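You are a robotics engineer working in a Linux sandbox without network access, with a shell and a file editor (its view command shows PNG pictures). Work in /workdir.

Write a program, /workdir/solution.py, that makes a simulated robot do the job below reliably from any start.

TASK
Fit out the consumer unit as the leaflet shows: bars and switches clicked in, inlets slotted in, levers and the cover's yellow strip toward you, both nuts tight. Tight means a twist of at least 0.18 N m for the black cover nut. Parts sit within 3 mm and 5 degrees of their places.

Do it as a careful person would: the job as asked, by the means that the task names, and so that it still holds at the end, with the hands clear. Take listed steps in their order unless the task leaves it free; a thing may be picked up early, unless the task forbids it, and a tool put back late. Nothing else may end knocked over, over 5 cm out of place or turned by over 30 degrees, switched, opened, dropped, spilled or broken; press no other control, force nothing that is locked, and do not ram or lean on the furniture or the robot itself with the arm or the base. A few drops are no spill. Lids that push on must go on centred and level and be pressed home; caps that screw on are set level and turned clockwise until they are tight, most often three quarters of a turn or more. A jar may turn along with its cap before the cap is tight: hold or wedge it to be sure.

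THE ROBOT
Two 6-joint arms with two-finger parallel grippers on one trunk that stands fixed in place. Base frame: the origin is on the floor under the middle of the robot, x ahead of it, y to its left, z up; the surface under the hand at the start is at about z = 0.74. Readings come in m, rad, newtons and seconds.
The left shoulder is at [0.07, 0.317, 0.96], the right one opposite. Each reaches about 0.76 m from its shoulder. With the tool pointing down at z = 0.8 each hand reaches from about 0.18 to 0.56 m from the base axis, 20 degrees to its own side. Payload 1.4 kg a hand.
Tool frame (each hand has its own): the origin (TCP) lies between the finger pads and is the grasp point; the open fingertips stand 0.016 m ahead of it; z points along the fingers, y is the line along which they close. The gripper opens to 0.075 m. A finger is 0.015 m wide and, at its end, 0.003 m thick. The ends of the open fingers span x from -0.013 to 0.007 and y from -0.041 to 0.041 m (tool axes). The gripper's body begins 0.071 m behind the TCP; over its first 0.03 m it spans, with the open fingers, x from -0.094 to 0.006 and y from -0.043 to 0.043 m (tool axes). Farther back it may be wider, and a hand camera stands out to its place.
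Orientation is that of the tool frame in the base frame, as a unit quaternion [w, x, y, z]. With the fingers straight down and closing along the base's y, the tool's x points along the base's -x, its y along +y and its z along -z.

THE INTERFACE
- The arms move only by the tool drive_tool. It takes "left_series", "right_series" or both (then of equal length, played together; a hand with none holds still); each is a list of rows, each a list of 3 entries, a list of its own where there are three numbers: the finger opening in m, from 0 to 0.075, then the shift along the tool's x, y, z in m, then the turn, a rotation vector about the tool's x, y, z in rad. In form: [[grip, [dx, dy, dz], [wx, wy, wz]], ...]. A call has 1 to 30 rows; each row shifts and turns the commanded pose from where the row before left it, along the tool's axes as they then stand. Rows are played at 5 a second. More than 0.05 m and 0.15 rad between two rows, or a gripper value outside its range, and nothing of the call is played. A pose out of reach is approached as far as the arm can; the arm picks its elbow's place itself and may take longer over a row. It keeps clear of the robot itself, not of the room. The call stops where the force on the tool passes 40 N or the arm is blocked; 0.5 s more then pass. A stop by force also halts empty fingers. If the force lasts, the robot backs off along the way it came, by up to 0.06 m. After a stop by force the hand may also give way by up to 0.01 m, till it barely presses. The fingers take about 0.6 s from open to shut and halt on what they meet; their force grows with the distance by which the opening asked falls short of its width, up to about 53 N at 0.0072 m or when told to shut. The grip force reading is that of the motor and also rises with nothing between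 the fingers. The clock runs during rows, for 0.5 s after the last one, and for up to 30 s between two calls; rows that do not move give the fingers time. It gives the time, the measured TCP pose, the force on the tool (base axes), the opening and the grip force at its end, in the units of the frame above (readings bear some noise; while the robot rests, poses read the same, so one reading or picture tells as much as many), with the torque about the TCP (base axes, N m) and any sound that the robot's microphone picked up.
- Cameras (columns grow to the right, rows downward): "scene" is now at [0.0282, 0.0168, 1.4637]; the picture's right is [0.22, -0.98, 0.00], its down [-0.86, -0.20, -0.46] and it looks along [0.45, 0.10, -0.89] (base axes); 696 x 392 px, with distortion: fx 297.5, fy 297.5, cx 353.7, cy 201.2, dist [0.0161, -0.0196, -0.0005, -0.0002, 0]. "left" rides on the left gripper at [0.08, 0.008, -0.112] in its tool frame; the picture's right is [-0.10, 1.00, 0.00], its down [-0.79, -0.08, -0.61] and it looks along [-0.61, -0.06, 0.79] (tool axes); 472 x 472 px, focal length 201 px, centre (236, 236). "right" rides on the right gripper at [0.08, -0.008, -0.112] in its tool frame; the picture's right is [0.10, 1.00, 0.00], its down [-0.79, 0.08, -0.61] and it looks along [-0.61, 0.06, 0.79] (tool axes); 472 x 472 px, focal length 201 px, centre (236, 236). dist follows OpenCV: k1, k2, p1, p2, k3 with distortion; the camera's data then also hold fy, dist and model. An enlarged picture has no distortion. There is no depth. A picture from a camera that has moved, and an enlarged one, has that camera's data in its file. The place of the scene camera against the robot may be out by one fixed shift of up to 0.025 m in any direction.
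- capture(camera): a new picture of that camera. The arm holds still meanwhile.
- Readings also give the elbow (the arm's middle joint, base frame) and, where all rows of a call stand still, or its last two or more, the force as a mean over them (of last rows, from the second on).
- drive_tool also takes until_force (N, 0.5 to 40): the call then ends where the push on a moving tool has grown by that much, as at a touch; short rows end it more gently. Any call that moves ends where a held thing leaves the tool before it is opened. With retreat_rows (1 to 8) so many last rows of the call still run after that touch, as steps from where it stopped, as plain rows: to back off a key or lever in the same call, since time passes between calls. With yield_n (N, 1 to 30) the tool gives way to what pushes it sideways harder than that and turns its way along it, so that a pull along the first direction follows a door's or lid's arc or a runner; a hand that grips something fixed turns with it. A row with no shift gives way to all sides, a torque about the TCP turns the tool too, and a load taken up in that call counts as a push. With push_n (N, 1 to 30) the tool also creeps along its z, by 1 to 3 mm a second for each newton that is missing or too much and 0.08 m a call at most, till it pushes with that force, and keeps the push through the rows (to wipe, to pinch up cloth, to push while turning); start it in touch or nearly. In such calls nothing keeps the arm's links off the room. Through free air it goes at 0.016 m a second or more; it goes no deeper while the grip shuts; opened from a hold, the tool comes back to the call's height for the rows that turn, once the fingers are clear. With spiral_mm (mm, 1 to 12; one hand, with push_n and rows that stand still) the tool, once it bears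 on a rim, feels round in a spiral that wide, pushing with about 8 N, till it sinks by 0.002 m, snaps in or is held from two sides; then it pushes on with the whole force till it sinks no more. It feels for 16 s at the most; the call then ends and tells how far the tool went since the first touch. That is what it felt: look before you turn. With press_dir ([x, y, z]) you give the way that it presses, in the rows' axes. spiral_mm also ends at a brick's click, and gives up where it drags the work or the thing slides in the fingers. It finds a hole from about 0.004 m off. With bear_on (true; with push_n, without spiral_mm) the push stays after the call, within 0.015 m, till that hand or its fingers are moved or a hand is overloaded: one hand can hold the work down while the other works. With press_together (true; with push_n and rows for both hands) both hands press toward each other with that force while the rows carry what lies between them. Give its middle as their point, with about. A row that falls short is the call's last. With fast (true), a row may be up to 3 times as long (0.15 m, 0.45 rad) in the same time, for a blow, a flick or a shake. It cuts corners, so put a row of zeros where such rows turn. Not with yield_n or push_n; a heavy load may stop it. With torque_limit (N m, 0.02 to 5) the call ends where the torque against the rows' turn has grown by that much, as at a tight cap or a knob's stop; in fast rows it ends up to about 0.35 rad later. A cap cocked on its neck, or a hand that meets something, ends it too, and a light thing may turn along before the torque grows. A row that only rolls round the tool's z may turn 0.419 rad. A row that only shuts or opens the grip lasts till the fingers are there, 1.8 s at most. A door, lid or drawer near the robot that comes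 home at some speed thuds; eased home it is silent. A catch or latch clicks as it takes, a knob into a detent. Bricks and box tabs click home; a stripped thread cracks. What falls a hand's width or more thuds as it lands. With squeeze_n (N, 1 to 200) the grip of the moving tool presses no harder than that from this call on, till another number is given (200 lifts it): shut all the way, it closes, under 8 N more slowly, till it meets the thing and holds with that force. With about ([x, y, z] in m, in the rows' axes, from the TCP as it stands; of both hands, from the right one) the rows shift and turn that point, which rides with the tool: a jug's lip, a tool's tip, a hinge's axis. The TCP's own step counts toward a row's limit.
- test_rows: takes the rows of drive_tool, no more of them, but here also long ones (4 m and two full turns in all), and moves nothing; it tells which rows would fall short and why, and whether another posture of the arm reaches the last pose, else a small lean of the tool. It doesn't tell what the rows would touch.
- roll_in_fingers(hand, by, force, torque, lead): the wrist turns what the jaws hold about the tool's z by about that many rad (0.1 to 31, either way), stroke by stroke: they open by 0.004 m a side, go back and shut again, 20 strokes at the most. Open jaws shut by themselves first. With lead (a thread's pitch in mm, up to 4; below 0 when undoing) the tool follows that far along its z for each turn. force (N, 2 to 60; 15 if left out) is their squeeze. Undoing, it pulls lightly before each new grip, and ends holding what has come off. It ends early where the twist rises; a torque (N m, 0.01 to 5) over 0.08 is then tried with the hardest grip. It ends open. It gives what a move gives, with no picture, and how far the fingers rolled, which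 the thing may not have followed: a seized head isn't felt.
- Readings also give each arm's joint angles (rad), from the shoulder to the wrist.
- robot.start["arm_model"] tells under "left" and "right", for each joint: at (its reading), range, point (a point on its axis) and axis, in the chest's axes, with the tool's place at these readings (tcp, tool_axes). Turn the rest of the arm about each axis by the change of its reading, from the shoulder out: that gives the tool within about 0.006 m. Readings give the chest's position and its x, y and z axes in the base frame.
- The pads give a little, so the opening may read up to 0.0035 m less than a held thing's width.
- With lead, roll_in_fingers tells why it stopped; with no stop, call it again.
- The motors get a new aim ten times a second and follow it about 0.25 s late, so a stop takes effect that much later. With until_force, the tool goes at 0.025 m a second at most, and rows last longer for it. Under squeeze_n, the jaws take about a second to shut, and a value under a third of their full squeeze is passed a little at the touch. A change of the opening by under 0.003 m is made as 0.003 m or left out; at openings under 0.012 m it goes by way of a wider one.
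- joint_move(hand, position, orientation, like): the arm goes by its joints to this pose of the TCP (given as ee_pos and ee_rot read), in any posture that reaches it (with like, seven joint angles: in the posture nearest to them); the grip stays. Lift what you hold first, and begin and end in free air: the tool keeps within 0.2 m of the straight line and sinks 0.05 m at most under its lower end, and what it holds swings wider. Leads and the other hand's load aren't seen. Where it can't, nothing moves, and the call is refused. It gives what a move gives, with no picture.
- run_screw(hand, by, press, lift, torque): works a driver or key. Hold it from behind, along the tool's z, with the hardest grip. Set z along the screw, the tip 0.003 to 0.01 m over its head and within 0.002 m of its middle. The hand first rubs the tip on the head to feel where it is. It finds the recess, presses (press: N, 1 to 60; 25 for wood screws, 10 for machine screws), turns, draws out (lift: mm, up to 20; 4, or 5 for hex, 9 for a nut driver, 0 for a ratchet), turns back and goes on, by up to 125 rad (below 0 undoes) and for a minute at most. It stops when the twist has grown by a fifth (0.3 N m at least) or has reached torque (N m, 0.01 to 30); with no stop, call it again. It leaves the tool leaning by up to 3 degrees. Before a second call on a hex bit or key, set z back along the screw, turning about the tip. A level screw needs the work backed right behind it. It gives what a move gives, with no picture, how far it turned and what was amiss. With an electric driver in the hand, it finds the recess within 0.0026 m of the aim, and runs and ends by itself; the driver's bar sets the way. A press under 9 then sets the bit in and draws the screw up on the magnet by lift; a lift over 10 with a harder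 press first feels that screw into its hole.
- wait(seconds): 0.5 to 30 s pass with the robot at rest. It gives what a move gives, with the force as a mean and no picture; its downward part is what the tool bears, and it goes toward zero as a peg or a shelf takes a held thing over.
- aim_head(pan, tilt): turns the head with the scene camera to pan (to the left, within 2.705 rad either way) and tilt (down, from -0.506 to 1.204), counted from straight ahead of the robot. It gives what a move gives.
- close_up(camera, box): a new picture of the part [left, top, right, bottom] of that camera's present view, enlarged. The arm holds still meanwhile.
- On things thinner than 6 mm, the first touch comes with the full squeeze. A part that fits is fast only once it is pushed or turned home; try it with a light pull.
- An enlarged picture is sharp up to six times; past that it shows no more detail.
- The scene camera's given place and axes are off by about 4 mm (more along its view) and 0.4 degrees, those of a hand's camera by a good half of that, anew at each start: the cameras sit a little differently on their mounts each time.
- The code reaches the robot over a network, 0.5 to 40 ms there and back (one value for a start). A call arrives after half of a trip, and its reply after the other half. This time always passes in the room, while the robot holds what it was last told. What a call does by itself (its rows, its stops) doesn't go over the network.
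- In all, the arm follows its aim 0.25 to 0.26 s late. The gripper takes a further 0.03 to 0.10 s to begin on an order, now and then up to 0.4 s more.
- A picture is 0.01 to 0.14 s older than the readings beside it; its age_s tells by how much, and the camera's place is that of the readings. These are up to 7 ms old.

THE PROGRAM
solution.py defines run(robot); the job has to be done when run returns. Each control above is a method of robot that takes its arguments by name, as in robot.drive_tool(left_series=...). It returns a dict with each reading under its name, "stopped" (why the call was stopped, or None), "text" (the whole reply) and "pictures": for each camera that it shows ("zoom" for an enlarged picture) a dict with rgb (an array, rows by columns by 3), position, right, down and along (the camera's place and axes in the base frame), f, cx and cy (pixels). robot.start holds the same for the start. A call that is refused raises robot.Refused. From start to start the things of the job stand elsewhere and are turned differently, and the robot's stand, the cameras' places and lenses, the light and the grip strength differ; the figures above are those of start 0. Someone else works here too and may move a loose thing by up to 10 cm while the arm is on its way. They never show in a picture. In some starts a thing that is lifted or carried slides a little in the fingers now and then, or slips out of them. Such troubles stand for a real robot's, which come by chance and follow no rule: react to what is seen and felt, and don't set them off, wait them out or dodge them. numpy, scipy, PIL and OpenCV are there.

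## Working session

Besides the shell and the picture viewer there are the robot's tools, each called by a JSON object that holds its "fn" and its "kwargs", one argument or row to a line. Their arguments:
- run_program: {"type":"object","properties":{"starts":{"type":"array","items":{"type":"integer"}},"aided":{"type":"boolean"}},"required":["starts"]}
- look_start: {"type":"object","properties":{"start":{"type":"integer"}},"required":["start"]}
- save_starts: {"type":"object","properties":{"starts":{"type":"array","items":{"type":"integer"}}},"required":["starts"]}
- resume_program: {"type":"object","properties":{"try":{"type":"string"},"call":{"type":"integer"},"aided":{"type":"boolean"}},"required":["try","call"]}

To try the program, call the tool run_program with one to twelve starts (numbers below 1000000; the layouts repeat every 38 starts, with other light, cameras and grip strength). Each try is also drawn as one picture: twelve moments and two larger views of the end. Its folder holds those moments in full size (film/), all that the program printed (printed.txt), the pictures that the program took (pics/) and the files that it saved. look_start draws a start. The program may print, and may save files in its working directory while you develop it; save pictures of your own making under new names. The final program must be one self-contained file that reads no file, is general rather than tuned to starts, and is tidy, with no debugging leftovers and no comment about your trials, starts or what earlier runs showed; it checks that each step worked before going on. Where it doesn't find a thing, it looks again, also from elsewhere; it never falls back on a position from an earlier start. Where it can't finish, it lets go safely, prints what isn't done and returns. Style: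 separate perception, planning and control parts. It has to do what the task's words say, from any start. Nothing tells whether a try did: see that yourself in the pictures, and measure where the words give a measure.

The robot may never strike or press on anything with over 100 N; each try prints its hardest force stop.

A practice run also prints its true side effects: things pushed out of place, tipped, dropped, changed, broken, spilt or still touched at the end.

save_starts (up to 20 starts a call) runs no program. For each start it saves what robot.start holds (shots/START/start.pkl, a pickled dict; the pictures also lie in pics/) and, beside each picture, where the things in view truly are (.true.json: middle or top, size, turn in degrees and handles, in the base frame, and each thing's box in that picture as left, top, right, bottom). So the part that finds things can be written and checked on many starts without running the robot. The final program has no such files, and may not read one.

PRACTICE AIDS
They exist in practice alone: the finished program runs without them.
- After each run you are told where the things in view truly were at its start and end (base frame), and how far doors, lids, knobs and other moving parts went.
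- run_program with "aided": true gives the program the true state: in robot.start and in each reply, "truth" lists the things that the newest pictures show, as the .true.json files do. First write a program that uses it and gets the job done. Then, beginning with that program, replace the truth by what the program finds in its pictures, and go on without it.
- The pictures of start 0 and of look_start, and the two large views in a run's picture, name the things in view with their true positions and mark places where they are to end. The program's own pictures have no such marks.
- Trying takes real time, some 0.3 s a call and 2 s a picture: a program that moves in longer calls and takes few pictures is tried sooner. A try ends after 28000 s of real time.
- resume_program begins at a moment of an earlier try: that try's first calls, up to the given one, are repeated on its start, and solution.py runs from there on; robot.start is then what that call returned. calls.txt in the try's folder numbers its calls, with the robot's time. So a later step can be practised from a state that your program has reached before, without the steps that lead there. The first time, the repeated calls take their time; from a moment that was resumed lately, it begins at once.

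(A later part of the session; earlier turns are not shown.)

```bash
cd /workdir/dev; cat src/j_job.py devlib.py
```

```text
# ======================================================================================
# Control: the job
# ======================================================================================

Step = collections.namedtuple("Step", "name kind place mouth")  # mouth: the height at which it meets its guides


def leaflet_steps():
    """The parts in the leaflet's order, with their places in the unit's frame."""
    rows = [(kind, (x, BAR_Y, FLOOR), 6) for kind, x in zip(("earth bar", "neutral bar", "neutral bar"), BAR_X)]
    rows += [("inlet", (x, INLET_Y, FLOOR), 22.3) for x in INLET_X]
    used = 0
    for kind in ["main switch"] + (["leakage switch"] + ["breaker"] * 3) * 2:
        modules = 2 if kind in WIDE_SWITCHES else 1
        rows.append((kind, ((used + modules / 2 - 6) * PITCH, 0, RAIL_SEAT), 5.5))
        used += modules
    rows += [("cover", (0, 0, COVER_SEAT), 16.5)]
    rows += [("nut", (side * POST_X, 0, THREAD_START), STUD_TOP - THREAD_START) for side in SIDES]
    return [Step("%s (part %d)" % (kind, k + 1), kind, pose(np.array(place) * MM), mouth * MM)
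            for k, (kind, place, mouth) in enumerate(rows)]


def raised(T, height):
    return shifted(T, height * EZ)


class Job:
    PARKED = (115 * DEG, 0.05, 0.2, 1.3, 0, 0)
    READY = (-0.5, 0.05, 0.3, 1.2, 0, 0)
    NUT_SQUEEZE, NUT_TORQUE = 45, 0.26

    def __init__(self, robot):
        self.robot, self.steps = robot, leaflet_steps()
        self.arms = {hand: Arm(robot, hand) for hand in HANDS}
        self.arm = None

    def begin(self):
        for arm in self.arms.values():
            arm.jump(self.posture(arm, self.PARKED))
        self.head = Head(self.robot)
        picture, kinds = self.head.picture(), [step.kind for step in self.steps]
        self.world = World(*survey(picture, kinds), kinds)
        self.head.T = picture.T
        say("survey", len(self.world.bodies), keep(picture, Outline(picture, self.world.bodies)))
        self.planner = Planner(self.world, {hand: arm.model for hand, arm in self.arms.items()})
        for hand in HANDS[::-1]:
            self.get_to_know(hand)
        self.search_with_hands(picture)

    @staticmethod
    def posture(arm, left_angles):
        return np.array(left_angles) * (1 if arm.hand == "left" else (-1, 1, 1, 1, -1, -1))

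    def use(self, hand):
        """Makes this hand the working one; the other keeps out of the way."""
        if self.arm and self.arm.hand != hand:
            self.travel(self.posture(self.arm, self.PARKED))
        self.arm = self.arms.get(hand)

    def get_to_know(self, hand):
        """Finds where a hand truly is, from postures that are far apart."""
        self.use(hand)
        arm = self.arm
        self.travel(self.posture(arm, self.READY))
        arm.find_own_fingers()
        marks = [apply(body.T, body.shape.points[:int(150 * body.shape.radius)]) for body in self.world.bodies if body.kind != "leaflet"]
        postures, in_view = self.router(arm).viewpoints(arm.mount, np.vstack(marks))
        postures = list(postures[in_view.sum(1) > 25][:40])
        for _ in range(min(9, len(postures))):
            doubts = np.array([np.linalg.norm(arm.model.doubt(q)[:3]) for q in postures])
            if doubts.max() < 2.7 * MM:
                return
            self.travel(postures.pop(np.argmax(np.log(doubts) - 0.1 * np.abs(np.array(postures) - arm.q).sum(1))))
            arm.look(self.world, wide=True)
        raise Trouble("the %s hand's camera does not show the things where they should be" % hand)

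    def router(self, arm):
        load = apply(arm.hold, arm.held.shape.points[:150]) if arm.held else np.zeros((0, 3))
        return Router(self.world, arm.model, max(arm.opening, arm.grip), load)

    def travel(self, q):
        arm = self.arm
        way = self.router(arm).way(arm.q, q)
        if way is None:
            raise Trouble("there is no free way for the %s arm" % arm.hand)
        arm.follow(way)

    def look(self):
        return self.arm.look(self.world)

    def missing(self):
        return self.world.missing(arm.held for arm in self.arms.values() if arm.held)

    def find_in(self, finder, occluders=()):
        found = finder.find(self.missing(), self.world.bodies + list(occluders), fallen=True)
        say("  found", [(b.kind, b.middle / MM, b.T[2, :3], b.q) for b in found], keep(finder.picture, Outline(finder.picture, self.world.bodies + found)))
        self.world.bodies += found
        sort_wide_switches(self.world.loose())

    def search_with_hands(self, scene, views=8):
        """Looks for missing things with the hands' cameras, in the likeliest places first."""
        spots, weights = self.world.hiding_places(scene)
        for _ in range(views):
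            if not self.missing():
                break
            options = []
            for arm in self.arms.values():
                postures, in_view = self.router(arm).viewpoints(arm.mount, spots, 600)
                cameras = (arm.model.rough_chain(postures)[2] @ arm.mount)[:, None, :3, 3]
                worth = (in_view * unit(cameras - spots)[..., 2] ** 3) @ weights * (1.5 if arm is self.arm else 1)
                options.append((worth.max(), arm.hand, postures[worth.argmax()]))
            _, hand, posture = max(options, key=lambda option: option[0])
            self.use(hand)
            self.travel(posture)
            picture = self.look().picture
            self.find_in(Finder(picture, picture.T[:2, 3] - 0.35, picture.T[:2, 3] + 0.35), self.arm.fingers())
            weights *= np.where(self.world.spots_in_view(picture, spots), 0.2, 1) * np.where(picture.holds(picture.project(spots)), 0.6, 1)
        self.world.lost_at = []

    def take_stock(self):
        """Checks all things on the table anew and searches for those that are missing."""
        self.use(None)
        picture = self.head.picture()
        self.world.review(picture)
        self.find_in(Finder(picture))
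        self.search_with_hands(picture)

    def look_around(self):
        """Looks with the hand's and the scene camera before the hand goes down."""
        fit = self.look()
        for picture in [fit.picture] * fit.good + [self.head.picture(2, 1)]:
            self.world.notice_gaps(picture)
        if self.world.lost_at and self.missing():
            raise Trouble("a %s is no longer where it was" % self.missing()[0])
        if not fit.good:
            self.planner.shunned.append((self.arm.hand, raised(self.arm.pose, -Planner.LIFT)))
            raise Trouble("the %s hand's camera does not show the things where they should be" % self.arm.hand)
        return fit

    def carry(self, *poses, **options):
        """Brings the held thing through these poses."""
        self.arm.move(*(T @ inv(self.arm.hold) for T in poses), **options)

    def off(self, T):
        """Where the held thing is in the frame of a pose."""
        return (inv(T) @ self.arm.held_pose)[:3, 3]

    def identify(self, body, fit):
        """Makes sure of a loose thing's place, and of a switch's kind and side; tells whether these were as known."""
        kind, T = body.kind, body.T
        others = near(body, self.world.bodies) + self.arm.fingers()
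        if fit.support(body)[0] < 0.65 and refit_resting(fit.picture, body, others) < 0.55:
            self.world.lose(body)
            self.find_in(Finder(fit.picture, body.middle[:2] - 0.2, body.middle[:2] + 0.2), self.arm.fingers())
            if self.missing():
                raise Trouble("the %s is not where it should be" % kind)
            self.world.lost_at = []
            return False
        if kind in SWITCHES:
            read_lever(fit.picture, body, others)
            sort_wide_switches(self.world.loose())
        return body.kind == kind and gap(body.T, T)[1] < 1

    def pick(self, body, move):
        """Lifts a thing; gives False if it has to be planned anew."""
        body.T, grasp = move.source, inv(move.source) @ move.pick
        self.use(move.hand)
        arm = self.arm
        arm.grip = min(move.width + 2 * FINGER_GAP, OPEN)
        self.travel(arm.joints_for(raised(body.T @ grasp, Planner.LIFT)))
        if not self.identify(body, self.look_around()):
            return False
        arm.move(raised(body.T @ grasp, 0.035), body.T @ grasp)
        self.look()
        say("  at", err(body.T @ grasp, arm.pose))
        if 1.5 * MM < gap(arm.pose, body.T @ grasp)[0] < 7 * MM:
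            arm.move(body.T @ grasp)
        if gap(arm.pose, body.T @ grasp)[0] > 4 * MM:
            self.planner.shunned.append((arm.hand, move.pick))
            raise Trouble("the fingers did not get round the %s" % body.kind)
        arm.set_grip(0)
        if not -4 * MM < arm.opening - move.width < 2 * MM:
            self.planner.shunned.append((arm.hand, move.pick))
            arm.set_grip(max(arm.opening, move.width) + 2 * FINGER_GAP)
            raise Trouble("the fingers did not close on the %s" % body.kind)
        self.world.bodies = [other for other in self.world.bodies if other is not body]
        self.taken = Body(body.kind, body.T), move.grasp
        miss = inv(arm.pose) @ body.T @ grasp
        body.T = arm.pose @ pose(miss[:3, 3] * (1, 0, 1), rot(rotvec(miss) * EY)) @ inv(grasp)
        arm.take(body)
        clear = shifted(arm.pose, self.world.way_out(body))
        arm.move(clear, raised(clear, Planner.LIFT))
        self.look()
        say("  hold", err(np.eye(4), arm.hold @ grasp), arm.opening / MM, 'w', arm.lag.values[-1])
        return True

    def let_go(self):
        arm, body = self.arm, self.arm.held
        body.T = arm.held_pose
        arm.set_grip(arm.opening + 2 * FINGER_GAP)
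        arm.take(None)
        self.world.bodies.append(body)
        arm.move(raised(arm.pose, Planner.LIFT))

    def set_down(self, move):
        arm, body = self.arm, self.arm.held
        self.travel(arm.joints_for(raised(move.place, Planner.LIFT)))
        self.look_around()
        T = move.place @ arm.hold
        T = raised(T, TABLE_Z - MM - apply(T, body.shape.corners)[..., 2].min())
        self.carry(T, touching=True)
        say("  down", err(T, arm.held_pose), 'w', arm.lag.values[-1])
        self.let_go()
        body.T = shifted(move.target, (body.middle - apply(move.target, body.shape.middle)) * (1, 1, 0))
        fit = self.look()
        say("  rests", fit.support(body))
        self.identify(body, fit)

    def hover(self, T, tolerance):
        """Brings the held thing to a pose in free air, as exactly as the joints allow."""
        for _ in range(3):
            self.carry(T)
            say("  hover", err(T, self.arm.held_pose))
            if np.abs(self.off(T)[:2]).max() < tolerance:
                break

    def mount(self, step, move):
        arm, body, seat = self.arm, self.arm.held, move.target
        aside = self.world.unit.T[:3, 0] * 3.5 * MM * (body.kind in SWITCHES)
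        self.travel(arm.joints_for(shifted(seat @ inv(arm.hold), 2 * aside + Planner.LIFT * EZ)))
        self.look()
        self.carry(shifted(seat, aside + max(0.035, step.mouth + 0.015) * EZ))
        self.look()
        checkpoint(self, "hover", step, move)
        arm.clicked = False
        if not any(self.insert(step, seat, attempt) for attempt in range(14 if body.kind in ("nut", "cover") else 5)):
            self.planner.shunned.append((arm.hand, move.place))
            raise Trouble("the %s does not go into its place" % body.kind)
        self.let_go()
        body.T, body.fixed = seat, True
        if not self.sits(body, seat):
            self.world.lose(body)
            raise Trouble("the %s has not stayed in its place" % body.kind)

    def proud(self, seat):
        """How far the higher end of the held thing is above its seat."""
        half = self.arm.held.shape.high[0]
        return apply(inv(seat) @ self.arm.held_pose, np.outer(SIDES, half * EX))[:, 2].max()

    def sits(self, body, seat):
        """Whether the hand's camera shows a thing in its seat, and not rather some way above it."""
        picture, twin = self.look().picture, Body(body.kind, seat)
        others, seated, high = near(body, self.world.bodies) + self.arm.fingers(), 0, 0
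        for twin.T in (raised(seat, height * MM) for height in (0, 5, 10, 20)):
            freedom = Freedom([twin], twin.middle, (0.4 * MM, 0.4 * MM, 2 * MM))
            support = Fit([picture], [twin], [freedom], others, (8, 5, 3)).support()[0]
            if twin.T[2, 3] - seat[2, 3] < 3 * MM:
                seated = max(seated, support)
            else:
                high = max(high, support)
        say("  sits", seated, high)
        return seated > max(0.25, high - 0.15)

    def insert(self, step, seat, attempt):
        """Tries to bring the held thing home from above; later attempts aim ever farther to the side."""
        arm = self.arm
        aim = shifted(seat, rot(2.4 * attempt * EZ) @ EX * 0.45 * MM * np.sqrt(attempt))
        if step.kind == "inlet":
            self.rock_in(raised(aim, step.mouth))
        else:
            self.hover(raised(aim, step.mouth + 5 * MM), 1.2 * MM if step.kind in BARS + SWITCHES else 0.8 * MM)
            self.carry(raised(aim, step.mouth - 7 * MM), speed=0.1, touching=True)
        self.look()
        say("  seen", err(seat, arm.held_pose), "bend", arm.kinematics.bend(arm.q))
        if step.kind in BARS + SWITCHES:
            if arm.clicked or np.abs(self.off(seat)[:2]).max() < 2.5 * MM and self.proud(seat) < 7 * MM and self.press_until_click():
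                self.carry(seat, touching=True)
                return True
        elif self.proud(seat) < step.mouth - 2 * MM:
            for depth in (2 * MM, 8 * MM):
                self.carry(raised(seat, -depth), speed=0.15, touching=True)
                say("  seat", err(seat, arm.held_pose))
                if self.proud(seat) < 2.5 * MM:
                    return True
        self.carry(raised(seat, step.mouth + 12 * MM))
        self.look()
        return False

    def rock_in(self, T):
        """Dips one end of an inlet into its guide, leans it against that, and lets the other end follow."""
        def way(side):
            stages = ((-1.2, 11, 12), (-1.2, 0, 12), (4, -1, 12), (3.5, -4, 0), (0, -9, 0))  # mm out, mm up, degrees
            return np.array([T @ pose((side * x * MM, 0, z * MM), rot(side * angle * DEG * EY)) for x, z, angle in stages])

        above, *rest = max(map(way, SIDES), key=lambda poses: self.arm.model.rough_joints(poses[0] @ inv(self.arm.hold))[1])
        self.hover(above, 1.2 * MM)
        self.carry(*rest, speed=0.15, touching=True)

    def press_until_click(self):
        arm = self.arm
        for k in range(8):
            if arm.clicked or np.linalg.norm(arm.force) > 32:
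                break
            arm.push(-5 * EZ)
        say("  pressed", 5 * k, arm.force, arm.clicked)
        return arm.clicked

    def tighten(self, nut):
        """Turns a nut down its stud, stroke by stroke, until it has twice held against the torque."""
        seat = raised(nut.T, self.world.unit.T[2, 3] + (COVER_SEAT + COVER_TOP) * MM - nut.T[2, 3])
        plan = self.planner.stroke(nut)
        if not plan:
            raise Trouble("no hand can turn the nut")
        hand, stroke = plan
        say("stroke", hand, len(stroke), 'tilt %.0f' % (np.arccos(-stroke[0, 2, 2]) / DEG))
        self.use(hand)
        arm, ajar, stops = self.arm, 2 * (nut.shape.high[0] + FINGER_GAP), 0
        arm.grip = ajar
        self.travel(arm.joints_for(raised(nut.T @ stroke[0], Planner.LIFT)))
        self.look()
        arm.move(nut.T @ stroke[0])
        for count in range(300 // (len(stroke) - 1) + 3):
            if count % 3 == 0:
                self.look()
            arm.set_grip(0, squeeze_n=self.NUT_SQUEEZE)
            if not 0.02 < arm.opening < 0.028:
                raise Trouble("the fingers did not close on the nut")
            stopped = arm.twist(raised(nut.T, -1.5 * MM) @ stroke, self.NUT_TORQUE, 0.4 if stops else 1.1)
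            done = np.argmin([gap(arm.pose, T)[1] for T in nut.T @ stroke])
            say("  twist", count, stopped, done, err(nut.T @ stroke[done], arm.pose), arm.force)
            nut.T = raised(nut.T, -min(done / 24 * THREAD_PITCH * MM, nut.T[2, 3] - seat[2, 3]))
            arm.set_grip(ajar, squeeze_n=200)
            stops = stops + 1 if stopped else 0
            if stops == 2:
                if self.sits(nut, seat):
                    return arm.move(raised(arm.pose, Planner.LIFT))
                arm.set_grip(0)
                stops = 0
            arm.move(*nut.T @ stroke[done::-1], speed=1.1, touching=not arm.grip)
        raise Trouble("the nut does not get tight")

    def choose(self, step):
        place = self.world.unit.T @ step.place
        options = [(move, body) for body in self.world.loose(step.kind) if (move := self.planner.first_move(body, place))]
        if not options:
            raise Trouble("no %s is within reach" % step.kind)
        move, body = min(options, key=lambda option: option[0].cost)
        keep = []
        while move and move.blockers:
            keep.append(body)
            body = move.blockers[0]
            move = self.planner.first_move(body, None, keep)
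        if not move:
            raise Trouble("a %s is in the way" % body.kind)
        return body, move

    def recover(self):
        """Gets back to empty hands and a known table."""
        arm = self.arm
        if arm and arm.held and (arm.slipped or arm.opening < 3 * MM):
            arm.held.T = arm.held_pose
            self.world.lose(arm.held)
            arm.take(None)
            arm.set_grip(arm.opening + 2 * FINGER_GAP)
        if arm and arm.pose[2, 3] < TABLE_Z + 0.11:
            arm.move(raised(arm.pose, Planner.LIFT))
        self.take_stock()
        for arm in self.arms.values():
            if arm.held:
                self.use(arm.hand)
                body, grasp = self.taken
                move = self.planner.first_move(body, grasp=grasp)
                if not move:
                    raise Trouble("there is no room to put the %s down" % body.kind)
                self.set_down(move)

    def bring(self, step):
        troubled = False
        for _ in range(10):
            try:
                if troubled:
                    self.recover()
                    troubled = False
                checkpoint(self, "move", step)
                body, move = self.choose(step)
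                say(step.name, "call", self.robot.n, body.kind, body.middle / MM, move.hand, move.cost, "final" * int(move.final), 'tilt %.0f' % (np.arccos(-move.pick[2, 2]) / DEG), move.width / MM)
                if not self.pick(body, move):
                    continue
                if move.final:
                    return self.mount(step, move)
                self.set_down(move)
            except Trouble as trouble:
                say("TROUBLE", trouble); count_trouble(step)
                troubled = True
        raise Trouble("gave up")

import time, pickle, os, traceback
cv2.setNumThreads(1)
np.set_printoptions(precision=1,suppress=True,linewidth=200,floatmode='fixed')
_LOG=[]; _F=open('log.txt','w'); _T0=time.time(); _N=[0]
os.makedirs('v',exist_ok=True)
def log(*a): _LOG.append(a)
def say(*a):
    print('%4.0f'%(time.time()-_T0),*[('%.2f'%x if isinstance(x,(float,np.floating)) else '(%.2f,%d)'%x if isinstance(x,tuple) and len(x)==2 and isinstance(x[1],int) else x) for x in a],file=_F,flush=True)
def keep(pic,outline=None):
    _N[0]+=1; s=2 if pic.rgb.shape[1]<800 else 1
    im=cv2.resize(np.ascontiguousarray(pic.rgb[:,:,::-1]),None,fx=s,fy=s,interpolation=cv2.INTER_CUBIC)
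    if outline is not None and len(outline.pixels):
        off,cl=outline.search(3)
        for (u,v),o,c in zip(outline.pixels,off,cl):
            cv2.circle(im,(int(((u+.5)*s-.5)*16),int(((v+.5)*s-.5)*16)),18,(0,255,0) if abs(o)<1.2 and c>0.3 else ((0,255,255) if c>0.3 else (0,0,255)),-1,cv2.LINE_AA,4)
    cv2.imwrite('v/%03d.jpg'%_N[0],im,[1,80]); return '#%d'%_N[0]
def show(arm,fit,start,rough):
    T=arm.pose
    say('  look',keep(fit.picture,fit.outlines[0]),arm.hand[0],fit.support(),'R'*int(rough),'corr',(T[:3,3]-start[:3,3])/MM,'%.1f'%(gap(T,start)[1]/DEG),*(['held',fit.support(arm.held)] if arm.held else []))
def finish(): pickle.dump(_LOG,open('log.pkl','wb'))
class Spy:
    STD=('clock','left_','right_','chest','head pan','left joints allow','right joints allow')
    def __init__(s,r): s.r=r; s.start=r.start; s.Refused=r.Refused; s.n=0
    def __getattr__(s,name):
        def call(**k):
            s.n+=1; rep=getattr(s.r,name)(**k)
            if name not in ('capture','close_up','test_rows'):
                odd=[l for l in rep['text'].split('\n') if not l.startswith(s.STD)]
                if odd: say('   !!',s.n,name,' | '.join(odd)[:600],[k for k in rep if not k.startswith(s.STD+('text','stopped','pictures'))])
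            return rep
        return call
def err(A,B): D=inv(A)@B; return np.r_[D[:3,3]/MM,rotvec(D)/DEG]
import gzip
class _P(pickle.Pickler):
    def persistent_id(s,o):
        if isinstance(o,Spy): return 'robot'
        if isinstance(o,type) and globals().get(o.__name__) is o: return o.__name__
def checkpoint(job,tag,*extra):
    os.makedirs('ck',exist_ok=True)
    with gzip.open('ck/%d.pkl'%job.robot.n,'wb',1) as f: _P(f).dump((job,)+extra)
    say('  CK',job.robot.n,tag)
def restore(robot,run,n):
    import glob
    spy=Spy(robot); spy.n=n
    class U(pickle.Unpickler):
        def persistent_load(s,i): return spy if i=='robot' else globals()[i]
    return U(gzip.open(glob.glob('/workdir/runs/%s*/ck/%d.pkl'%(run,n))[0])).load()
_TR=collections.Counter()
def count_trouble(step):
    _TR[step.name]+=1
    if _TR[step.name]>=3: raise KeyError('too many troubles')
```

```bash
cd /workdir/dev; cat src/d_vision.py
```

```text
# ======================================================================================
# Perception: fitting the models' edges to pictures
# ======================================================================================

# Brightness and two colour differences, from relative changes of red, green and blue.
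CONTRAST = np.array([[0.33, 0.34, 0.33], [1.6, -1.6, 0], [0, 1.4, -1.4]])

PALETTE = np.array([WOOD, WHITE, BLUE, GREEN, RED, YELLOW], float)
WOODEN, LIGHT, DARK = 0, 1, len(PALETTE)


def classify(colours):
    """The palette entry with the nearest hue; DARK for dark shades of white."""
    hue = np.log(colours + 12) @ CONTRAST[1:].T
    nearest = np.linalg.norm(hue[:, None] - np.log(PALETTE + 12) @ CONTRAST[1:].T, axis=2).argmin(1)
    return np.where((nearest == LIGHT) & (colours.mean(1) < 100), DARK, nearest).astype(np.uint8)


def colour_table(rgb):
    """The class of every colour for the camera that took this picture of the wooden table."""
    colours = rgb[::3, ::3].reshape(-1, 3).astype(float)
    _, reddish, yellowish = (np.log(colours + 12) @ CONTRAST.T).T
    wooden = (reddish > 0.3) & (yellowish > 0.25) & (reddish + yellowish > 0.75)
    for _ in range(3):
        gain = WOOD / np.median(colours[wooden], 0)
        wooden = classify(colours * gain) == WOODEN
    return classify((4 * np.indices((64, 64, 64)).reshape(3, -1).T + 1.5) * gain).reshape(64, 64, 64)


class Picture:
    """A picture without distortion; T is the camera's pose (x right, y down, z along)."""

    def __init__(self, data, table, T=None):
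        self.rgb, self.table = data["rgb"], table
        self.f = float(data["f"])
        self.centre = np.array([data["cx"], data["cy"]]) - 0.5
        self.size = np.array(self.rgb.shape[1::-1])
        self.T = camera_pose(data) if T is None else T

    def image(self):
        return self.rgb.astype(np.float32)

    def classes(self):
        return self.table[tuple(np.moveaxis(cv2.medianBlur(self.rgb, 3) // 4, 2, 0))]

    def classes_at(self, pixels):
        cells = np.clip(np.round(pixels), 0, self.size - 1).astype(int)
        return self.classes[cells[..., 1], cells[..., 0]]

    def grid(self, points, count):
        """About so many pixels, evenly spread over the part of the picture that holds these points."""
        pixels = np.clip(self.project(points).reshape(-1, 2), 0, self.size - 1)
        low, high = pixels.min(0), pixels.max(0) + 1
        step = np.sqrt(np.prod(high - low) / count)
        return np.mgrid[low[0]:high[0]:step, low[1]:high[1]:step].reshape(2, -1).T, step

    def pixels(self, local):
        return local[..., :2] / np.maximum(local[..., 2:], 1e-3) * self.f + self.centre

    def project(self, points):
        return self.pixels(apply(inv(self.T), points))

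    def rays(self, pixels):
        flat = (np.asarray(pixels, float) - self.centre) / self.f
        return np.concatenate([flat, np.ones_like(flat[..., :1])], -1)

    def on_level(self, pixels, z):
        rays = self.rays(pixels) @ self.T[:3, :3].T
        return self.T[:3, 3] + rays * ((z - self.T[2, 3]) / rays[..., 2:])

    def holds(self, pixels, border=0):
        return ((pixels >= border) & (pixels <= self.size - 1 - border)).all(-1)


def camera_pose(data):
    axes = np.column_stack([data["right"], data["down"], data["along"]])
    return pose(data["position"], Rotation.from_matrix(axes).as_matrix())


def sample(image, pixels):
    """The image read at an array (rows, columns, 2) of places."""
    places = np.ascontiguousarray(pixels, np.float32)
    return cv2.remap(image, places, None, cv2.INTER_LINEAR, borderMode=cv2.BORDER_REPLICATE)


class Scenery:
    """The solids of some bodies as one camera sees them, ready for ray casting."""

    def __init__(self, picture, bodies):
        self.picture = picture
        planes, corners = [], []
        for body in bodies:
            T = inv(picture.T) @ body.T
            normals = body.shape.planes[..., :3] @ T[:3, :3].T
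            planes.append(np.dstack([normals, body.shape.planes[..., 3] + normals @ T[:3, 3]]))
            corners.append(apply(T, body.shape.corners))
        counts = [len(p) for p in planes]
        self.first = np.cumsum([0] + counts)
        self.body = np.r_[np.repeat(np.arange(len(bodies)), counts), -1]
        self.colour = np.vstack([b.shape.colour for b in bodies] + [WOOD])
        self.sharp = np.concatenate([b.shape.sharp for b in bodies] + [[True]])
        self.planes = np.concatenate(planes).astype(np.float32)
        corners = np.concatenate(corners)
        pixels = picture.pixels(corners)
        self.low, self.high = pixels.min(1), pixels.max(1)
        self.in_view = np.flatnonzero((corners[..., 2].max(1) > 0) & (self.high > 0).all(1)
                                      & (self.low < picture.size).all(1))

    def cast(self, pixels):
        """For each pixel: the solid seen there (-1 for the table), its depth, its shaded colour."""
        low, high = self.low[self.in_view], self.high[self.in_view]
        u, v = pixels[:, :1], pixels[:, 1:]
        ray, near = np.nonzero((u >= low[:, 0]) & (u <= high[:, 0]) & (v >= low[:, 1]) & (v <= high[:, 1]))
        near = self.in_view[near]
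        planes = self.planes[near]
        slope = (planes[..., :3] @ self.picture.rays(pixels).astype(np.float32)[ray, :, None])[..., 0]
        reach = planes[..., 3] / np.where(np.abs(slope) < 1e-9, 1e-9, slope)
        entries = np.where(slope < 0, reach, -np.inf)
        face, entry = entries.argmax(1), entries.max(1)
        hits = np.flatnonzero((entry > 0) & (entry <= np.where(slope >= 0, reach, np.inf).min(1)))
        hits = hits[np.argsort(-entry[hits])]
        solid, depth, upward = np.full(len(pixels), -1), np.full(len(pixels), np.inf), np.ones(len(pixels))
        solid[ray[hits]], depth[ray[hits]] = near[hits], entry[hits]
        upward[ray[hits]] = planes[hits, face[hits], :3] @ self.picture.T[2, :3]
        return solid, depth, self.colour[solid] * (0.66 + 0.34 * upward)[:, None]


class Outline:
    """Points on the visible edges of some bodies, with the change of colour due across each."""
    STEP = 1.6  # pixels to either side at which the colours are compared

    def __init__(self, picture, bodies, others=(), most=250):
        self.picture, self.bodies = picture, bodies
        scenery = Scenery(picture, list(bodies) + list(others))
        chosen = [self._facing(body, most) for body in bodies]
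        self.body = np.repeat(np.arange(len(bodies)), [len(c) for c in chosen])
        self.index = np.concatenate(chosen)
        self.points = np.concatenate([b.shape.points[c] for b, c in zip(bodies, chosen)])
        self.directions = np.concatenate([b.shape.directions[c] for b, c in zip(bodies, chosen)])
        own = np.concatenate([b.shape.owner[c] for b, c in zip(bodies, chosen)]) + scenery.first[self.body]
        self.update()
        sides = np.concatenate([self.pixels - self.STEP * self.across, self.pixels + self.STEP * self.across])
        solid, depth, colour = (a.reshape((2, -1) + a.shape[1:]) for a in scenery.cast(sides))
        hidden = (solid != own) & (depth < self.local[:, 2] * (1 - 6 / picture.f) - 0.5 * MM)
        self.change = np.log((colour[1] + 12) / (colour[0] + 12)) @ CONTRAST.T
        self.keep((solid == own).any(0) & ~hidden.any(0) & scenery.sharp[solid].all(0)
                  & (np.linalg.norm(self.change, axis=1) > 0.15))

    def _facing(self, body, most):
        shape, T = body.shape, inv(self.picture.T) @ body.T
        inside = np.flatnonzero(self.picture.holds(self.picture.pixels(apply(T, shape.points)), 3))
        toward = inv(T)[:3, 3] - shape.points[inside]
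        front = (shape.normals[inside] * toward[:, None]).sum(-1) > 0
        seen = np.where(shape.smooth[inside], front[:, 0] != front[:, 1], front.any(1))
        return inside[seen][:most * (4 if shape.radius > 0.1 else 1)]

    def keep(self, mask):
        for name in ("body", "index", "points", "directions", "change"):
            setattr(self, name, getattr(self, name)[mask])
        self.update()

    def update(self):
        """Follows the present poses of the bodies and of the camera."""
        T = np.array([inv(self.picture.T) @ b.T for b in self.bodies])[self.body]
        self.local = (T[:, :3, :3] @ self.points[..., None])[..., 0] + T[:, :3, 3]
        along = (T[:, :3, :3] @ self.directions[..., None])[..., 0]
        self.pixels = self.picture.pixels(self.local)
        flat = unit(along[:, :2] * self.local[:, 2:] - self.local[:, :2] * along[:, 2:])
        self.across = flat[:, ::-1] * [1, -1]

    def leverage(self):
        """The points, and how many pixels each moves across its edge for a shift in space."""
        depth = np.maximum(self.local[:, 2:], 1e-3)
        toward = -(self.across * self.local[:, :2]).sum(1, keepdims=True) / depth
        rate = np.hstack([self.across, toward]) * self.picture.f / depth
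        return apply(self.picture.T, self.local), rate @ self.picture.T[:3, :3].T

    def search(self, reach):
        """How far across each edge the picture shows it, and how clearly (0 to 1)."""
        if not len(self.pixels):
            return np.zeros(0), np.zeros(0)
        steps = np.arange(-reach - 2, reach + 3.0)
        line = self.pixels[:, None] + steps[:, None] * self.across[:, None]
        along = (self.across[:, ::-1] * [1, -1])[:, None]
        profile = sum(sample(self.picture.image, line + k * along) for k in (-1.5, 0, 1.5)) / 3
        weights = (unit(self.change) @ CONTRAST) / (profile.mean(1) + 12)
        value = (profile * weights[:, None]).sum(-1)
        response = value[:, 2:] - value[:, :-2]
        left, middle, right = response[:, :-2], response[:, 1:-1], response[:, 2:]
        due = 0.03 + 0.2 * np.linalg.norm(self.change, axis=1, keepdims=True)
        clear = np.where((middle >= left) & (middle > right), np.tanh(np.maximum(middle, 0) / due) ** 2, 0)
        best = (clear * np.exp(-0.5 * (steps[2:-2] / reach) ** 2)).argmax(1)
        rows = np.arange(len(best))
        a, b, c = left[rows, best], middle[rows, best], right[rows, best]
        fine = np.clip(0.5 * (c - a) / np.maximum(2 * b - a - c, 1e-6), -0.5, 0.5)
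        return steps[2:-2][best] + fine, clear[rows, best]


class Freedom:
    """A rigid motion that some bodies or cameras may share, with its spread beforehand."""

    def __init__(self, members, pivot, shift=0, turn=0, axes=np.eye(3), basis=None):
        self.members, self.pivot = list(members), np.array(pivot, float)
        spread = np.r_[np.broadcast_to(shift, 3), np.broadcast_to(turn, 3)]
        self.basis = (np.kron(np.eye(2), axes) * spread)[:, spread > 0] if basis is None else basis
        self.used = np.zeros(self.basis.shape[1])

    def move(self, amount):
        self.used = self.used + amount
        twist = self.basis @ amount
        step = shifted(turned(np.eye(4), twist[3:], self.pivot), twist[:3])
        self.pivot = self.pivot + twist[:3]
        for member in self.members:
            member.T = step @ member.T

    def share(self, outline):
        """For each point: 1 if it moves against the camera, -1 if the camera does, else 0."""
        moves = np.array([body in self.members for body in outline.bodies], float)
        return moves[outline.body] - (outline.picture in self.members)


def sliding(body, shift, turn):
    """The freedom of a thing that rests on a level surface."""
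    return Freedom([body], body.middle, (shift, shift, 0), (0, 0, turn))


class Fit:
    """Moves bodies and cameras, within their freedoms, until the edges lie on the pictures'."""
    WEIGHT = 0.25  # neighbouring points on an edge do not tell independent things

    def __init__(self, pictures, bodies, freedoms, others=(), reaches=(10, 5, 3), most=250):
        self.bodies, self.freedoms = list(bodies), freedoms
        for reach in reaches:
            self.outlines = [Outline(p, self.bodies, others, most) for p in pictures]
            for _ in range(2):
                self._step(reach)
        found = [o.search(3) for o in self.outlines]
        offset, clear = (np.concatenate(column) for column in zip(*found))
        self.body = np.concatenate([o.body for o in self.outlines])
        self.agreement = np.minimum(clear / 0.5, 1) * np.exp(-0.5 * (offset / 1.5) ** 2)

    def _step(self, reach):
        rows, offsets, weights = [], [], []
        for outline in self.outlines:
            offset, clear = outline.search(reach)
            points, rate = outline.leverage()
            rows.append(np.hstack([np.hstack([rate, np.cross(points - f.pivot, rate)]) @ f.basis
                                   * f.share(outline)[:, None] for f in self.freedoms]))
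            offsets.append(offset)
            weights.append(clear)
        J, offset, weight = np.vstack(rows), np.concatenate(offsets), np.concatenate(weights)
        used = np.concatenate([f.used for f in self.freedoms])
        amount = np.zeros(len(used))
        for scale in np.geomspace(0.7 * reach, max(0.6, 0.15 * reach), 5):
            w = self.WEIGHT * weight / (1 + ((offset - J @ amount) / scale) ** 2) ** 2 / scale ** 2
            self.information = (J.T * w) @ J + np.eye(len(used))
            amount = np.linalg.solve(self.information, (J.T * w) @ offset - used)
        cuts = np.cumsum([len(f.used) for f in self.freedoms])[:-1]
        for freedom, part in zip(self.freedoms, np.split(amount, cuts)):
            freedom.move(part)
        for outline in self.outlines:
            outline.update()

    def support(self, *bodies):
        """The share of these bodies' visible edge points that the pictures confirm, and their count."""
        mine = np.isin(self.body, [k for k, body in enumerate(self.bodies) if body in bodies or not bodies])
        return float(self.agreement[mine].sum() / (mine.sum() + 3)), int(mine.sum())
```

```bash
cd /workdir/dev; cat src/e_detect.py; cat ed.py off.py sm.py mv.sh
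```

```text
# ======================================================================================
# Perception: finding things on the table
# ======================================================================================

USUAL_UPS = {"main switch": (EZ, EX, -EX), "leakage switch": (EZ, EX, -EX),
             "earth bar": (EZ, EY), "neutral bar": (EZ, EY), "leaflet": (rot(25 * DEG * EX) @ EZ,)}
FALLEN_UPS = {"main switch": (EY, -EY), "leakage switch": (EY, -EY), "breaker": (EX, -EX, EY, -EY),
              "earth bar": (EX,), "neutral bar": (EX,), "inlet": (EY,), "nut": (-EZ, unit((0, 1, 0.31)))}


def stitched(tiles):
    """One picture's data from enlarged parts of the same view."""
    f = np.mean([t["f"] for t in tiles])
    low = np.min([-np.array([t["cx"], t["cy"]]) / t["f"] for t in tiles], 0)
    high = np.max([(np.array(t["rgb"].shape[1::-1]) - (t["cx"], t["cy"])) / t["f"] for t in tiles], 0)
    (width, height), (cx, cy) = ((high - low) * f).astype(int), -low * f
    rgb = np.zeros((height, width, 3), np.uint8)
    for t in tiles:
        k = f / t["f"]
        warp = np.array([[k, 0, cx - 0.5 - k * (t["cx"] + 1.5)], [0, k, cy - 0.5 - k * (t["cy"] + 1.5)]])
        padded = cv2.copyMakeBorder(t["rgb"], 2, 2, 2, 2, cv2.BORDER_REPLICATE)
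        cv2.warpAffine(padded, warp, (width, height), rgb, cv2.INTER_LINEAR, cv2.BORDER_TRANSPARENT)
    return dict(tiles[0], rgb=rgb, f=f, cx=cx, cy=cy)


def coloured_like(picture, body, others, count=900):
    """How well a body's colours match the picture: the share, and a weighted area (cm2)."""
    pixels, step = picture.grid(apply(body.T, body.shape.corners), count)
    scenery = Scenery(picture, [body] + list(others))
    solid, depth, _ = scenery.cast(pixels)
    mine = scenery.body[solid] == 0
    due, seen = classify(scenery.colour)[solid[mine]], picture.classes_at(pixels[mine])
    plain = np.isin(due, (LIGHT, DARK))
    match = np.where(due == seen, 1, 0.4 * (plain & np.isin(seen, (LIGHT, DARK))))
    area = (100 * step * depth[mine] / picture.f) ** 2
    return match.sum() / (len(match) + 1), float((area * np.where(plain, 2 * match - 1, 4 * match - 1)).sum())


def interfere(a, b):
    """Whether two bodies would take up the same room."""
    for one, other in ((a, b), (b, a)):
        core = one.shape.middle + 0.7 * (one.shape.points[:60] - one.shape.middle)
        heights = other.shape.planes[..., :3] @ apply(inv(other.T) @ one.T, core).T - other.shape.planes[..., 3:]
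        if (heights < 0).all(1).any(0).mean() > 0.15:
            return True
    return False


def near(body, others, margin=0.02):
    return [other for other in others if other is not body
            and np.linalg.norm(other.middle - body.middle) < other.shape.radius + body.shape.radius + margin]


def refit(picture, body, others, starts, freedom):
    """Fits a body anew from several starting poses, leaves it at the best one and gives its support."""
    best, most = body.T, 0
    for body.T in starts:
        support = Fit([picture], [body], [freedom()], others, (20, 10, 5, 3), 200).support()[0]
        if support > most + 0.02:
            best, most = body.T, support
        if most > 0.8:
            break
    body.T = best
    return most


def refit_resting(picture, body, others):
    steps = sorted(itertools.product((0, -1, 1, -2, 2), repeat=2), key=np.linalg.norm)
    starts = [shifted(body.T, (7 * MM * x, 7 * MM * y, 0)) for x, y in steps]
    return refit(picture, body, others, starts, lambda: sliding(body, 6 * MM, 10 * DEG))


def refit_held(picture, body, others, tool):
    steps = sorted(itertools.product((0, -1, 1), (0, -1, 1), (0, -1, 1, -2, 2)), key=np.linalg.norm)[:21]
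    pad, axes = apply(tool, PAD), tool[:3, :3]
    starts = [shifted(turned(body.T, 12 * DEG * turn * axes[:, 1], pad), axes @ (6 * MM * x, 0, 6 * MM * z)) for x, z, turn in steps]
    return refit(picture, body, others, starts, lambda: Freedom([body], pad, (5 * MM, MM, 5 * MM), (2 * DEG, 10 * DEG, 2 * DEG), axes))


def read_lever(picture, body, others):
    """Settles the side of a switch's lever and notes how red it is; the outline tells neither."""
    kinds = WIDE_SWITCHES if body.kind in WIDE_SWITCHES else [body.kind]
    poses = [body.T, body.T @ pose(rotation=rot(np.pi * EZ))]
    match = np.array([[coloured_like(picture, Body(kind, T), others, 5000)[1] for T in poses] for kind in kinds])
    body.T = poses[int(match[:, 1].max() > match[:, 0].max() + 0.03)]
    body.redness += match[0].max() - match[-1].max()


def sort_wide_switches(bodies):
    """Makes the reddest of the wide switches the main one."""
    wide = sorted((body for body in bodies if body.kind in WIDE_SWITCHES), key=lambda body: -body.redness)
    for body, kind in zip(wide, sorted((body.kind for body in wide), key=WIDE_SWITCHES.index)):
        body.kind = kind


class Finder:
    """Searches a picture, laid flat on the table's plane, for the top views of things."""
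    CELL = 1.25 * MM
    DIRECTIONS = 8

    def __init__(self, picture, low=(0.05, -0.9), high=(1.25, 0.9)):
        self.picture, self.low = picture, np.array(low)
        x, y = np.mgrid[low[0]:high[0]:self.CELL, low[1]:high[1]:self.CELL]
        pixels = picture.project(np.dstack([x, y, np.full_like(x, TABLE_Z)])).astype(np.float32)
        self.seen = picture.holds(pixels)
        self.classes = cv2.remap(picture.classes, pixels, None, cv2.INTER_NEAREST, borderValue=DARK)
        self.table = self._table_outline()
        self.on_table = cv2.fillConvexPoly(np.zeros_like(self.classes), self.table, 1)
        flat = cv2.GaussianBlur(np.log(sample(picture.image, pixels) + 12) @ CONTRAST.T.astype(np.float32), (0, 0), 0.6)
        dx, dy = (cv2.Sobel(flat, -1, *order, scale=0.25) for order in ((0, 1), (1, 0)))
        twice, strength = (dx + 1j * dy) ** 2 @ np.ones(3, np.complex64), (dx * dx + dy * dy).sum(2)
        self.direction = self._direction(np.angle(twice) / 2)
        self.edge = (strength > 0.06 ** 2) & (cv2.dilate(self.classes, np.ones((3, 3))) != WOODEN)

    def _direction(self, angle):
        return np.round(angle / np.pi * self.DIRECTIONS).astype(int) % self.DIRECTIONS

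    def _table_outline(self):
        wood = cv2.morphologyEx((self.classes == WOODEN).astype(np.uint8), cv2.MORPH_OPEN, np.ones((7, 7)))
        pieces = cv2.findContours(wood, cv2.RETR_EXTERNAL, cv2.CHAIN_APPROX_SIMPLE)[0]
        return cv2.convexHull(max(pieces, key=cv2.contourArea, default=np.zeros((1, 1, 2), np.int32)))

    @functools.cache
    def _marks(self, stride):
        """For each cell, bits for its colour class and for the directions of the edges near it."""
        marks = np.left_shift(1 << self.DIRECTIONS, self.classes.astype(np.uint16))
        disc = cv2.getStructuringElement(cv2.MORPH_ELLIPSE, (stride + 1 | 1,) * 2)
        for d in range(self.DIRECTIONS):
            marks |= cv2.dilate((self.edge & (self.direction == d)).astype(np.uint8), disc) << d
        return (marks * self.on_table).ravel()

    @staticmethod
    @functools.cache
    def _top_view(kind, up):
        """Points on a resting thing with their colour bits, and points on its edges with their normals' angles."""
        body = Body(kind, resting(kind, up))
        view = {"rgb": np.zeros((400, 400, 3)), "f": 3 * 180 / body.shape.radius, "cx": 200, "cy": 200}
        above = Picture(view, None, pose((0, 0, TABLE_Z + 3), np.diag([1, -1, -1])))
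        pixels, _ = above.grid(apply(body.T, body.shape.corners), 400)
        scenery = Scenery(above, [body])
        solid, depth, _ = scenery.cast(pixels)
        hits = np.random.default_rng(0).permutation(np.flatnonzero((solid >= 0) & (depth > 2.9)))[:40]
        faces = apply(above.T, above.rays(pixels[hits]) * depth[hits, None])
        bits = 1 << Finder.DIRECTIONS + classify(scenery.colour[solid[hits]]).astype(int)
        faces[::4] = faces[::4] * (0.9, 0.9, 0) + (0, 0, TABLE_Z + 5 * MM)
        bits[::4] = 0xFE << Finder.DIRECTIONS
        outline = Outline(above, [body], most=600)
        outline.keep(outline.local[:, 2] > 2.9)
        beside = np.vstack([outline.pixels + side * 12 * outline.across for side in SIDES])
        bare = np.random.default_rng(0).permutation(np.flatnonzero(scenery.cast(beside)[0] < 0))[:24]
        around = apply(above.T, above.rays(beside[bare]) * np.tile(outline.local[:, 2], 2)[bare, None])
        faces, bits = np.vstack([faces, around]), np.r_[bits, [1 << Finder.DIRECTIONS + WOODEN] * len(bare)]
        edges, along = apply(body.T, outline.points[:60]), outline.directions[:60] @ body.T[:3, :3].T
        return faces, bits.astype(np.uint16), edges, np.arctan2(along[:, 1], along[:, 0]) + np.pi / 2

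    def guesses(self, kind, up, taken, count):
        """The best matching places of a thing that rests with this axis up, away from those taken."""
        faces, bits, edges, normals = self._top_view(kind, tuple(up))
        radius, eye = SHAPES[kind].radius, self.picture.T[:3, 3]
        stride = 7 if radius > 0.1 else 3 if radius > 0.05 else 2
        marks = self._marks(stride)
        room = cv2.erode(self.on_table, np.ones((9, 9)))
        room &= cv2.dilate((self.seen & (self.classes != WOODEN)).astype(np.uint8), np.ones((stride ** 2,) * 2))
        for body in taken:
            corners = apply(body.T, body.shape.corners)
            behind = self.picture.on_level(self.picture.project(corners), np.minimum(corners[..., 2:], TABLE_Z + 0.03))
            for hidden in (behind[..., 1::-1] - self.low[::-1]) / self.CELL:
                cv2.fillConvexPoly(room, cv2.convexHull(np.clip(hidden, -3000, 3000).astype(np.int32)), 0)
        places = self.low + np.argwhere(room[::stride, ::stride]) * stride * self.CELL

        def cells(xy):
            return (np.round(xy / self.CELL) @ (self.classes.shape[1], 1)).astype(np.int32)

        points = np.vstack([faces, edges])
        spread = ((eye[2] - TABLE_Z) / np.maximum(eye[2] - points[:, 2], 0.02))[:, None]
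        starts = cells(spread[:, None] * (places - eye[:2]))
        found = [np.zeros((0, 4))]
        for yaw in np.arange(0, 2 * np.pi, 1.2 * stride * self.CELL / radius):
            offsets = cells(spread * (points @ rot(yaw * EZ).T)[:, :2] + eye[:2] - self.low)[:, None]
            due = np.r_[bits, 1 << self._direction(normals + yaw - 0.12) | 1 << self._direction(normals + yaw + 0.12)]
            due = due.astype(np.uint16)[:, None]
            likely = np.flatnonzero((marks.take(starts[:10] + offsets[:10], mode="clip") & due[:10] > 0).sum(0) >= 5)
            hits = marks.take(starts[:, likely] + offsets, mode="clip") & due > 0
            score = (hits[:len(faces)].mean(0) + hits[len(faces):].mean(0)) / 2
            found.append(np.column_stack([score, places[likely], np.full(len(likely), yaw)])[score > 0.4])
        found, best = np.vstack(found), []
        while len(found) and len(best) < count:
            _, x, y, yaw = found[found[:, 0].argmax()]
            best.append(Body(kind, resting(kind, up, x, y, yaw)))
            found = found[np.hypot(found[:, 1] - x, found[:, 2] - y) > 0.4 * radius]
        return best

    def find(self, kinds, known, fallen=False):
        """Bodies of the listed kinds, as far as the picture shows them beside those known."""
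        wanted, found, options = list(kinds), [], []
        for kind in dict.fromkeys(wanted):
            for up in USUAL_UPS.get(kind, (EZ,)) + FALLEN_UPS.get(kind, ()) * fallen:
                options += self.guesses(kind, up, known, wanted.count(kind) + 3)
        worth = {body: self._worth(body, known, 0.45) for body in options}
        while worth and max(worth.values()) > 0:
            guess = max(worth, key=worth.get)
            del worth[guess]
            body = self.polished(guess, known + found) if guess.kind in wanted else None
            if body and not any(interfere(body, other) for other in near(body, known + found)):
                wanted.remove(body.kind)
                found.append(body)
                for other in near(body, worth):
                    worth[other] = 0 if interfere(body, other) else self._worth(other, known + found, 0.45)
        for body in found:
            if body.kind in SWITCHES:
                read_lever(self.picture, body, near(body, known + found))
        return found + self.find(wanted, known + found, fallen) if found and wanted else found

    def polished(self, guess, known):
        """The best fit near a guess; rows of holes and screws also fit one step further on."""
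        shifts = [side * 8 * MM * axis for axis in guess.T[:3, :3].T if abs(axis[2]) < 0.1 for side in SIDES]
        options = [guess] + [Body(guess.kind, shifted(guess.T, shift)) for shift in shifts]
        worth = [self._worth(body, known, 0.62) for body in options]
        return options[np.argmax(worth)] if max(worth) > 0 else None

    def _worth(self, body, known, least):
        others = near(body, known)
        fit = Fit([self.picture], [body], [sliding(body, 4 * MM, 8 * DEG)], others, reaches=(6, 3), most=150)
        share, area = coloured_like(self.picture, body, others, 400)
        support, _ = fit.support()
        body.q = (round(support, 2), round(share, 2))
        return area * support ** 6 if support > least and share > 0.5 else 0

    def find_large(self, kind, known):
        """The one large thing of this kind, in a picture whose camera may be higher or lower than given."""
        options = []
        for guess in self.guesses(kind, USUAL_UPS.get(kind, (EZ,))[0], known, 3):
            for body in (guess, Body(kind, turned(guess.T, np.pi * EZ))):
                trial = copy.copy(self.picture)
                freedoms = [sliding(body, 0.01, 3 * DEG), Freedom([trial], body.middle, (0, 0, 0.015), 0, trial.T[:3, :3])]
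                options.append((Fit([trial], [body], freedoms, known, (14, 7, 3), 120).support()[0], body))
        support, body = max(options, key=lambda option: option[0], default=(0, None))
        return [body] if support > 0.3 else []


def find_trunk(picture):
    """The robot's own plate in the frame of a scene picture, by its front and side edges."""
    high, steps = SHAPES["trunk"].corners[0].max(0), np.arange(-32, 33) * MM

    def edge(points, outward):
        colours = np.log(sample(picture.image, picture.project(points[:, None] + steps[:, None] * outward)) + 12)
        change = np.minimum(np.linalg.norm(colours[:, 2:] - colours[:, :-2], axis=2), 0.3).mean(0)
        return steps[1:][np.argmax(change > 0.75 * change.max())]

    x = edge(np.linspace(high * (1, -0.9, 1), high * (1, 0.9, 1), 200), EX)
    y = edge(high + np.outer(x - np.linspace(0.003, 0.02, 20), EX), EY)
    return Body("trunk", pose((x, y, 0)))


def survey(picture, kinds):
    """The table's outline, the things on it and the trunk; sets the camera's height and tilt right on the way."""
    def settle(bodies, spread, reaches):
        camera = Freedom([picture], picture.T[:3, 3], (0, 0, 0.015), (0.3 * DEG, 0.3 * DEG, 0))
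        Fit([picture], bodies, [camera] + [sliding(body, spread, 2 * DEG) for body in bodies], (), reaches, 150)

    finder, bodies = Finder(picture), []
    for kind in ("leaflet", "unit", "cover"):
        bodies += finder.find_large(kind, bodies)
    if bodies:
        settle(bodies, 0.02, (16, 8, 4))
        finder = Finder(picture)
        bodies = [finder.polished(body, []) or body for body in bodies]
        bodies += finder.find([kind for kind in kinds if kind != "cover"], bodies)
        sort_wide_switches(bodies)
        settle(bodies, 0.01, (3, 3))
    return finder.low + finder.table[:, 0, ::-1] * finder.CELL, bodies, find_trunk(picture)
import glob
def F(k): return glob.glob('/workdir/dev/src/%s_*.py'%k)[0]
def sub(k,a,b,c=1):
    f=F(k); s=open(f).read(); assert a in s,(f,a); open(f,'w').write(s.replace(a,b,c))
def span(k,a,b,new):
    """replace from a up to (not including) b; b None = end of file"""
    f=F(k); s=open(f).read(); i=s.index(a); j=len(s) if b is None else s.index(b,i+1); open(f,'w').write(s[:i]+new+s[j:])
# offline: load all sources + restore checkpoints
import os,sys,glob
os.environ['OMP_NUM_THREADS']=os.environ['OPENBLAS_NUM_THREADS']='1'
os.makedirs('/tmp/off',exist_ok=True); os.chdir('/tmp/off')
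exec(compile(''.join(open(f).read() for f in sorted(glob.glob('/workdir/dev/src/*.py'))+['/workdir/dev/devlib.py']),'/workdir/solution.py','exec'))
class _R: start={}; Refused=Exception
def ck(run,n): return restore(_R,run,n)
def logs(run): return pickle.load(open(glob.glob('/workdir/runs/%s*/log.pkl'%run)[0],'rb'))
_F=sys.stdout
# compact summary of run logs: sm.py RUNGLOB
import sys,glob,re
for d in sorted(g for a in sys.argv[1:] for g in glob.glob('/workdir/runs/%s*/log.txt'%a)):
    out=[d.split('/')[-2]]; last=None; L=open(d).read().split('\n')
    for l in L:
        m=re.match(r' *\d+ .*\(part (\d+)\) call (\d+) (.*?) \[.*\] (left|right) ',l)
        if m:
            if m[1]!=last: out.append(' %s:'%m[1]); last=m[1]
            out.append(m[4][0].upper() if 'final' in l else m[4][0]); call=m[2]
        elif '  seen ' in l: out.append('.')
        elif ' drag ' in l: out.append('~')
        elif ' stroke ' in l: out.append('S')
        elif '  twist ' in l: out.append('!' if 'True' in l else "'")
        elif 'TROUBLE' in l: out.append('[%s@%s %s]'%(l.split()[0],call,l.split('TROUBLE')[1][1:].replace('the ','')[:75]))
        elif re.match(r'\w*(Error|Trouble|Refused)',l): out.append(' <<'+l[:100]+'>>')
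        elif '!!' in l and not any(w in l for w in ('heard: snap [','torque grew','left the tool')): out.append('{'+l.split('!!')[1][:70]+'}')
    t=[l.split()[0] for l in L if re.match(r' *\d+ ',l)]
    print(''.join(out),'T',t[-1] if t else 0)
#!/bin/bash
# mv.sh RUNGLOB cols scale n...
d=$(ls -d /workdir/runs/$1* | head -1); c=$2; s=$3; shift 3; f=""; for n in "$@"; do f="$f $d/v/$(printf %03d $n).jpg"; done
python3 /workdir/dev/mont.py /tmp/m.png $c $s $f
```

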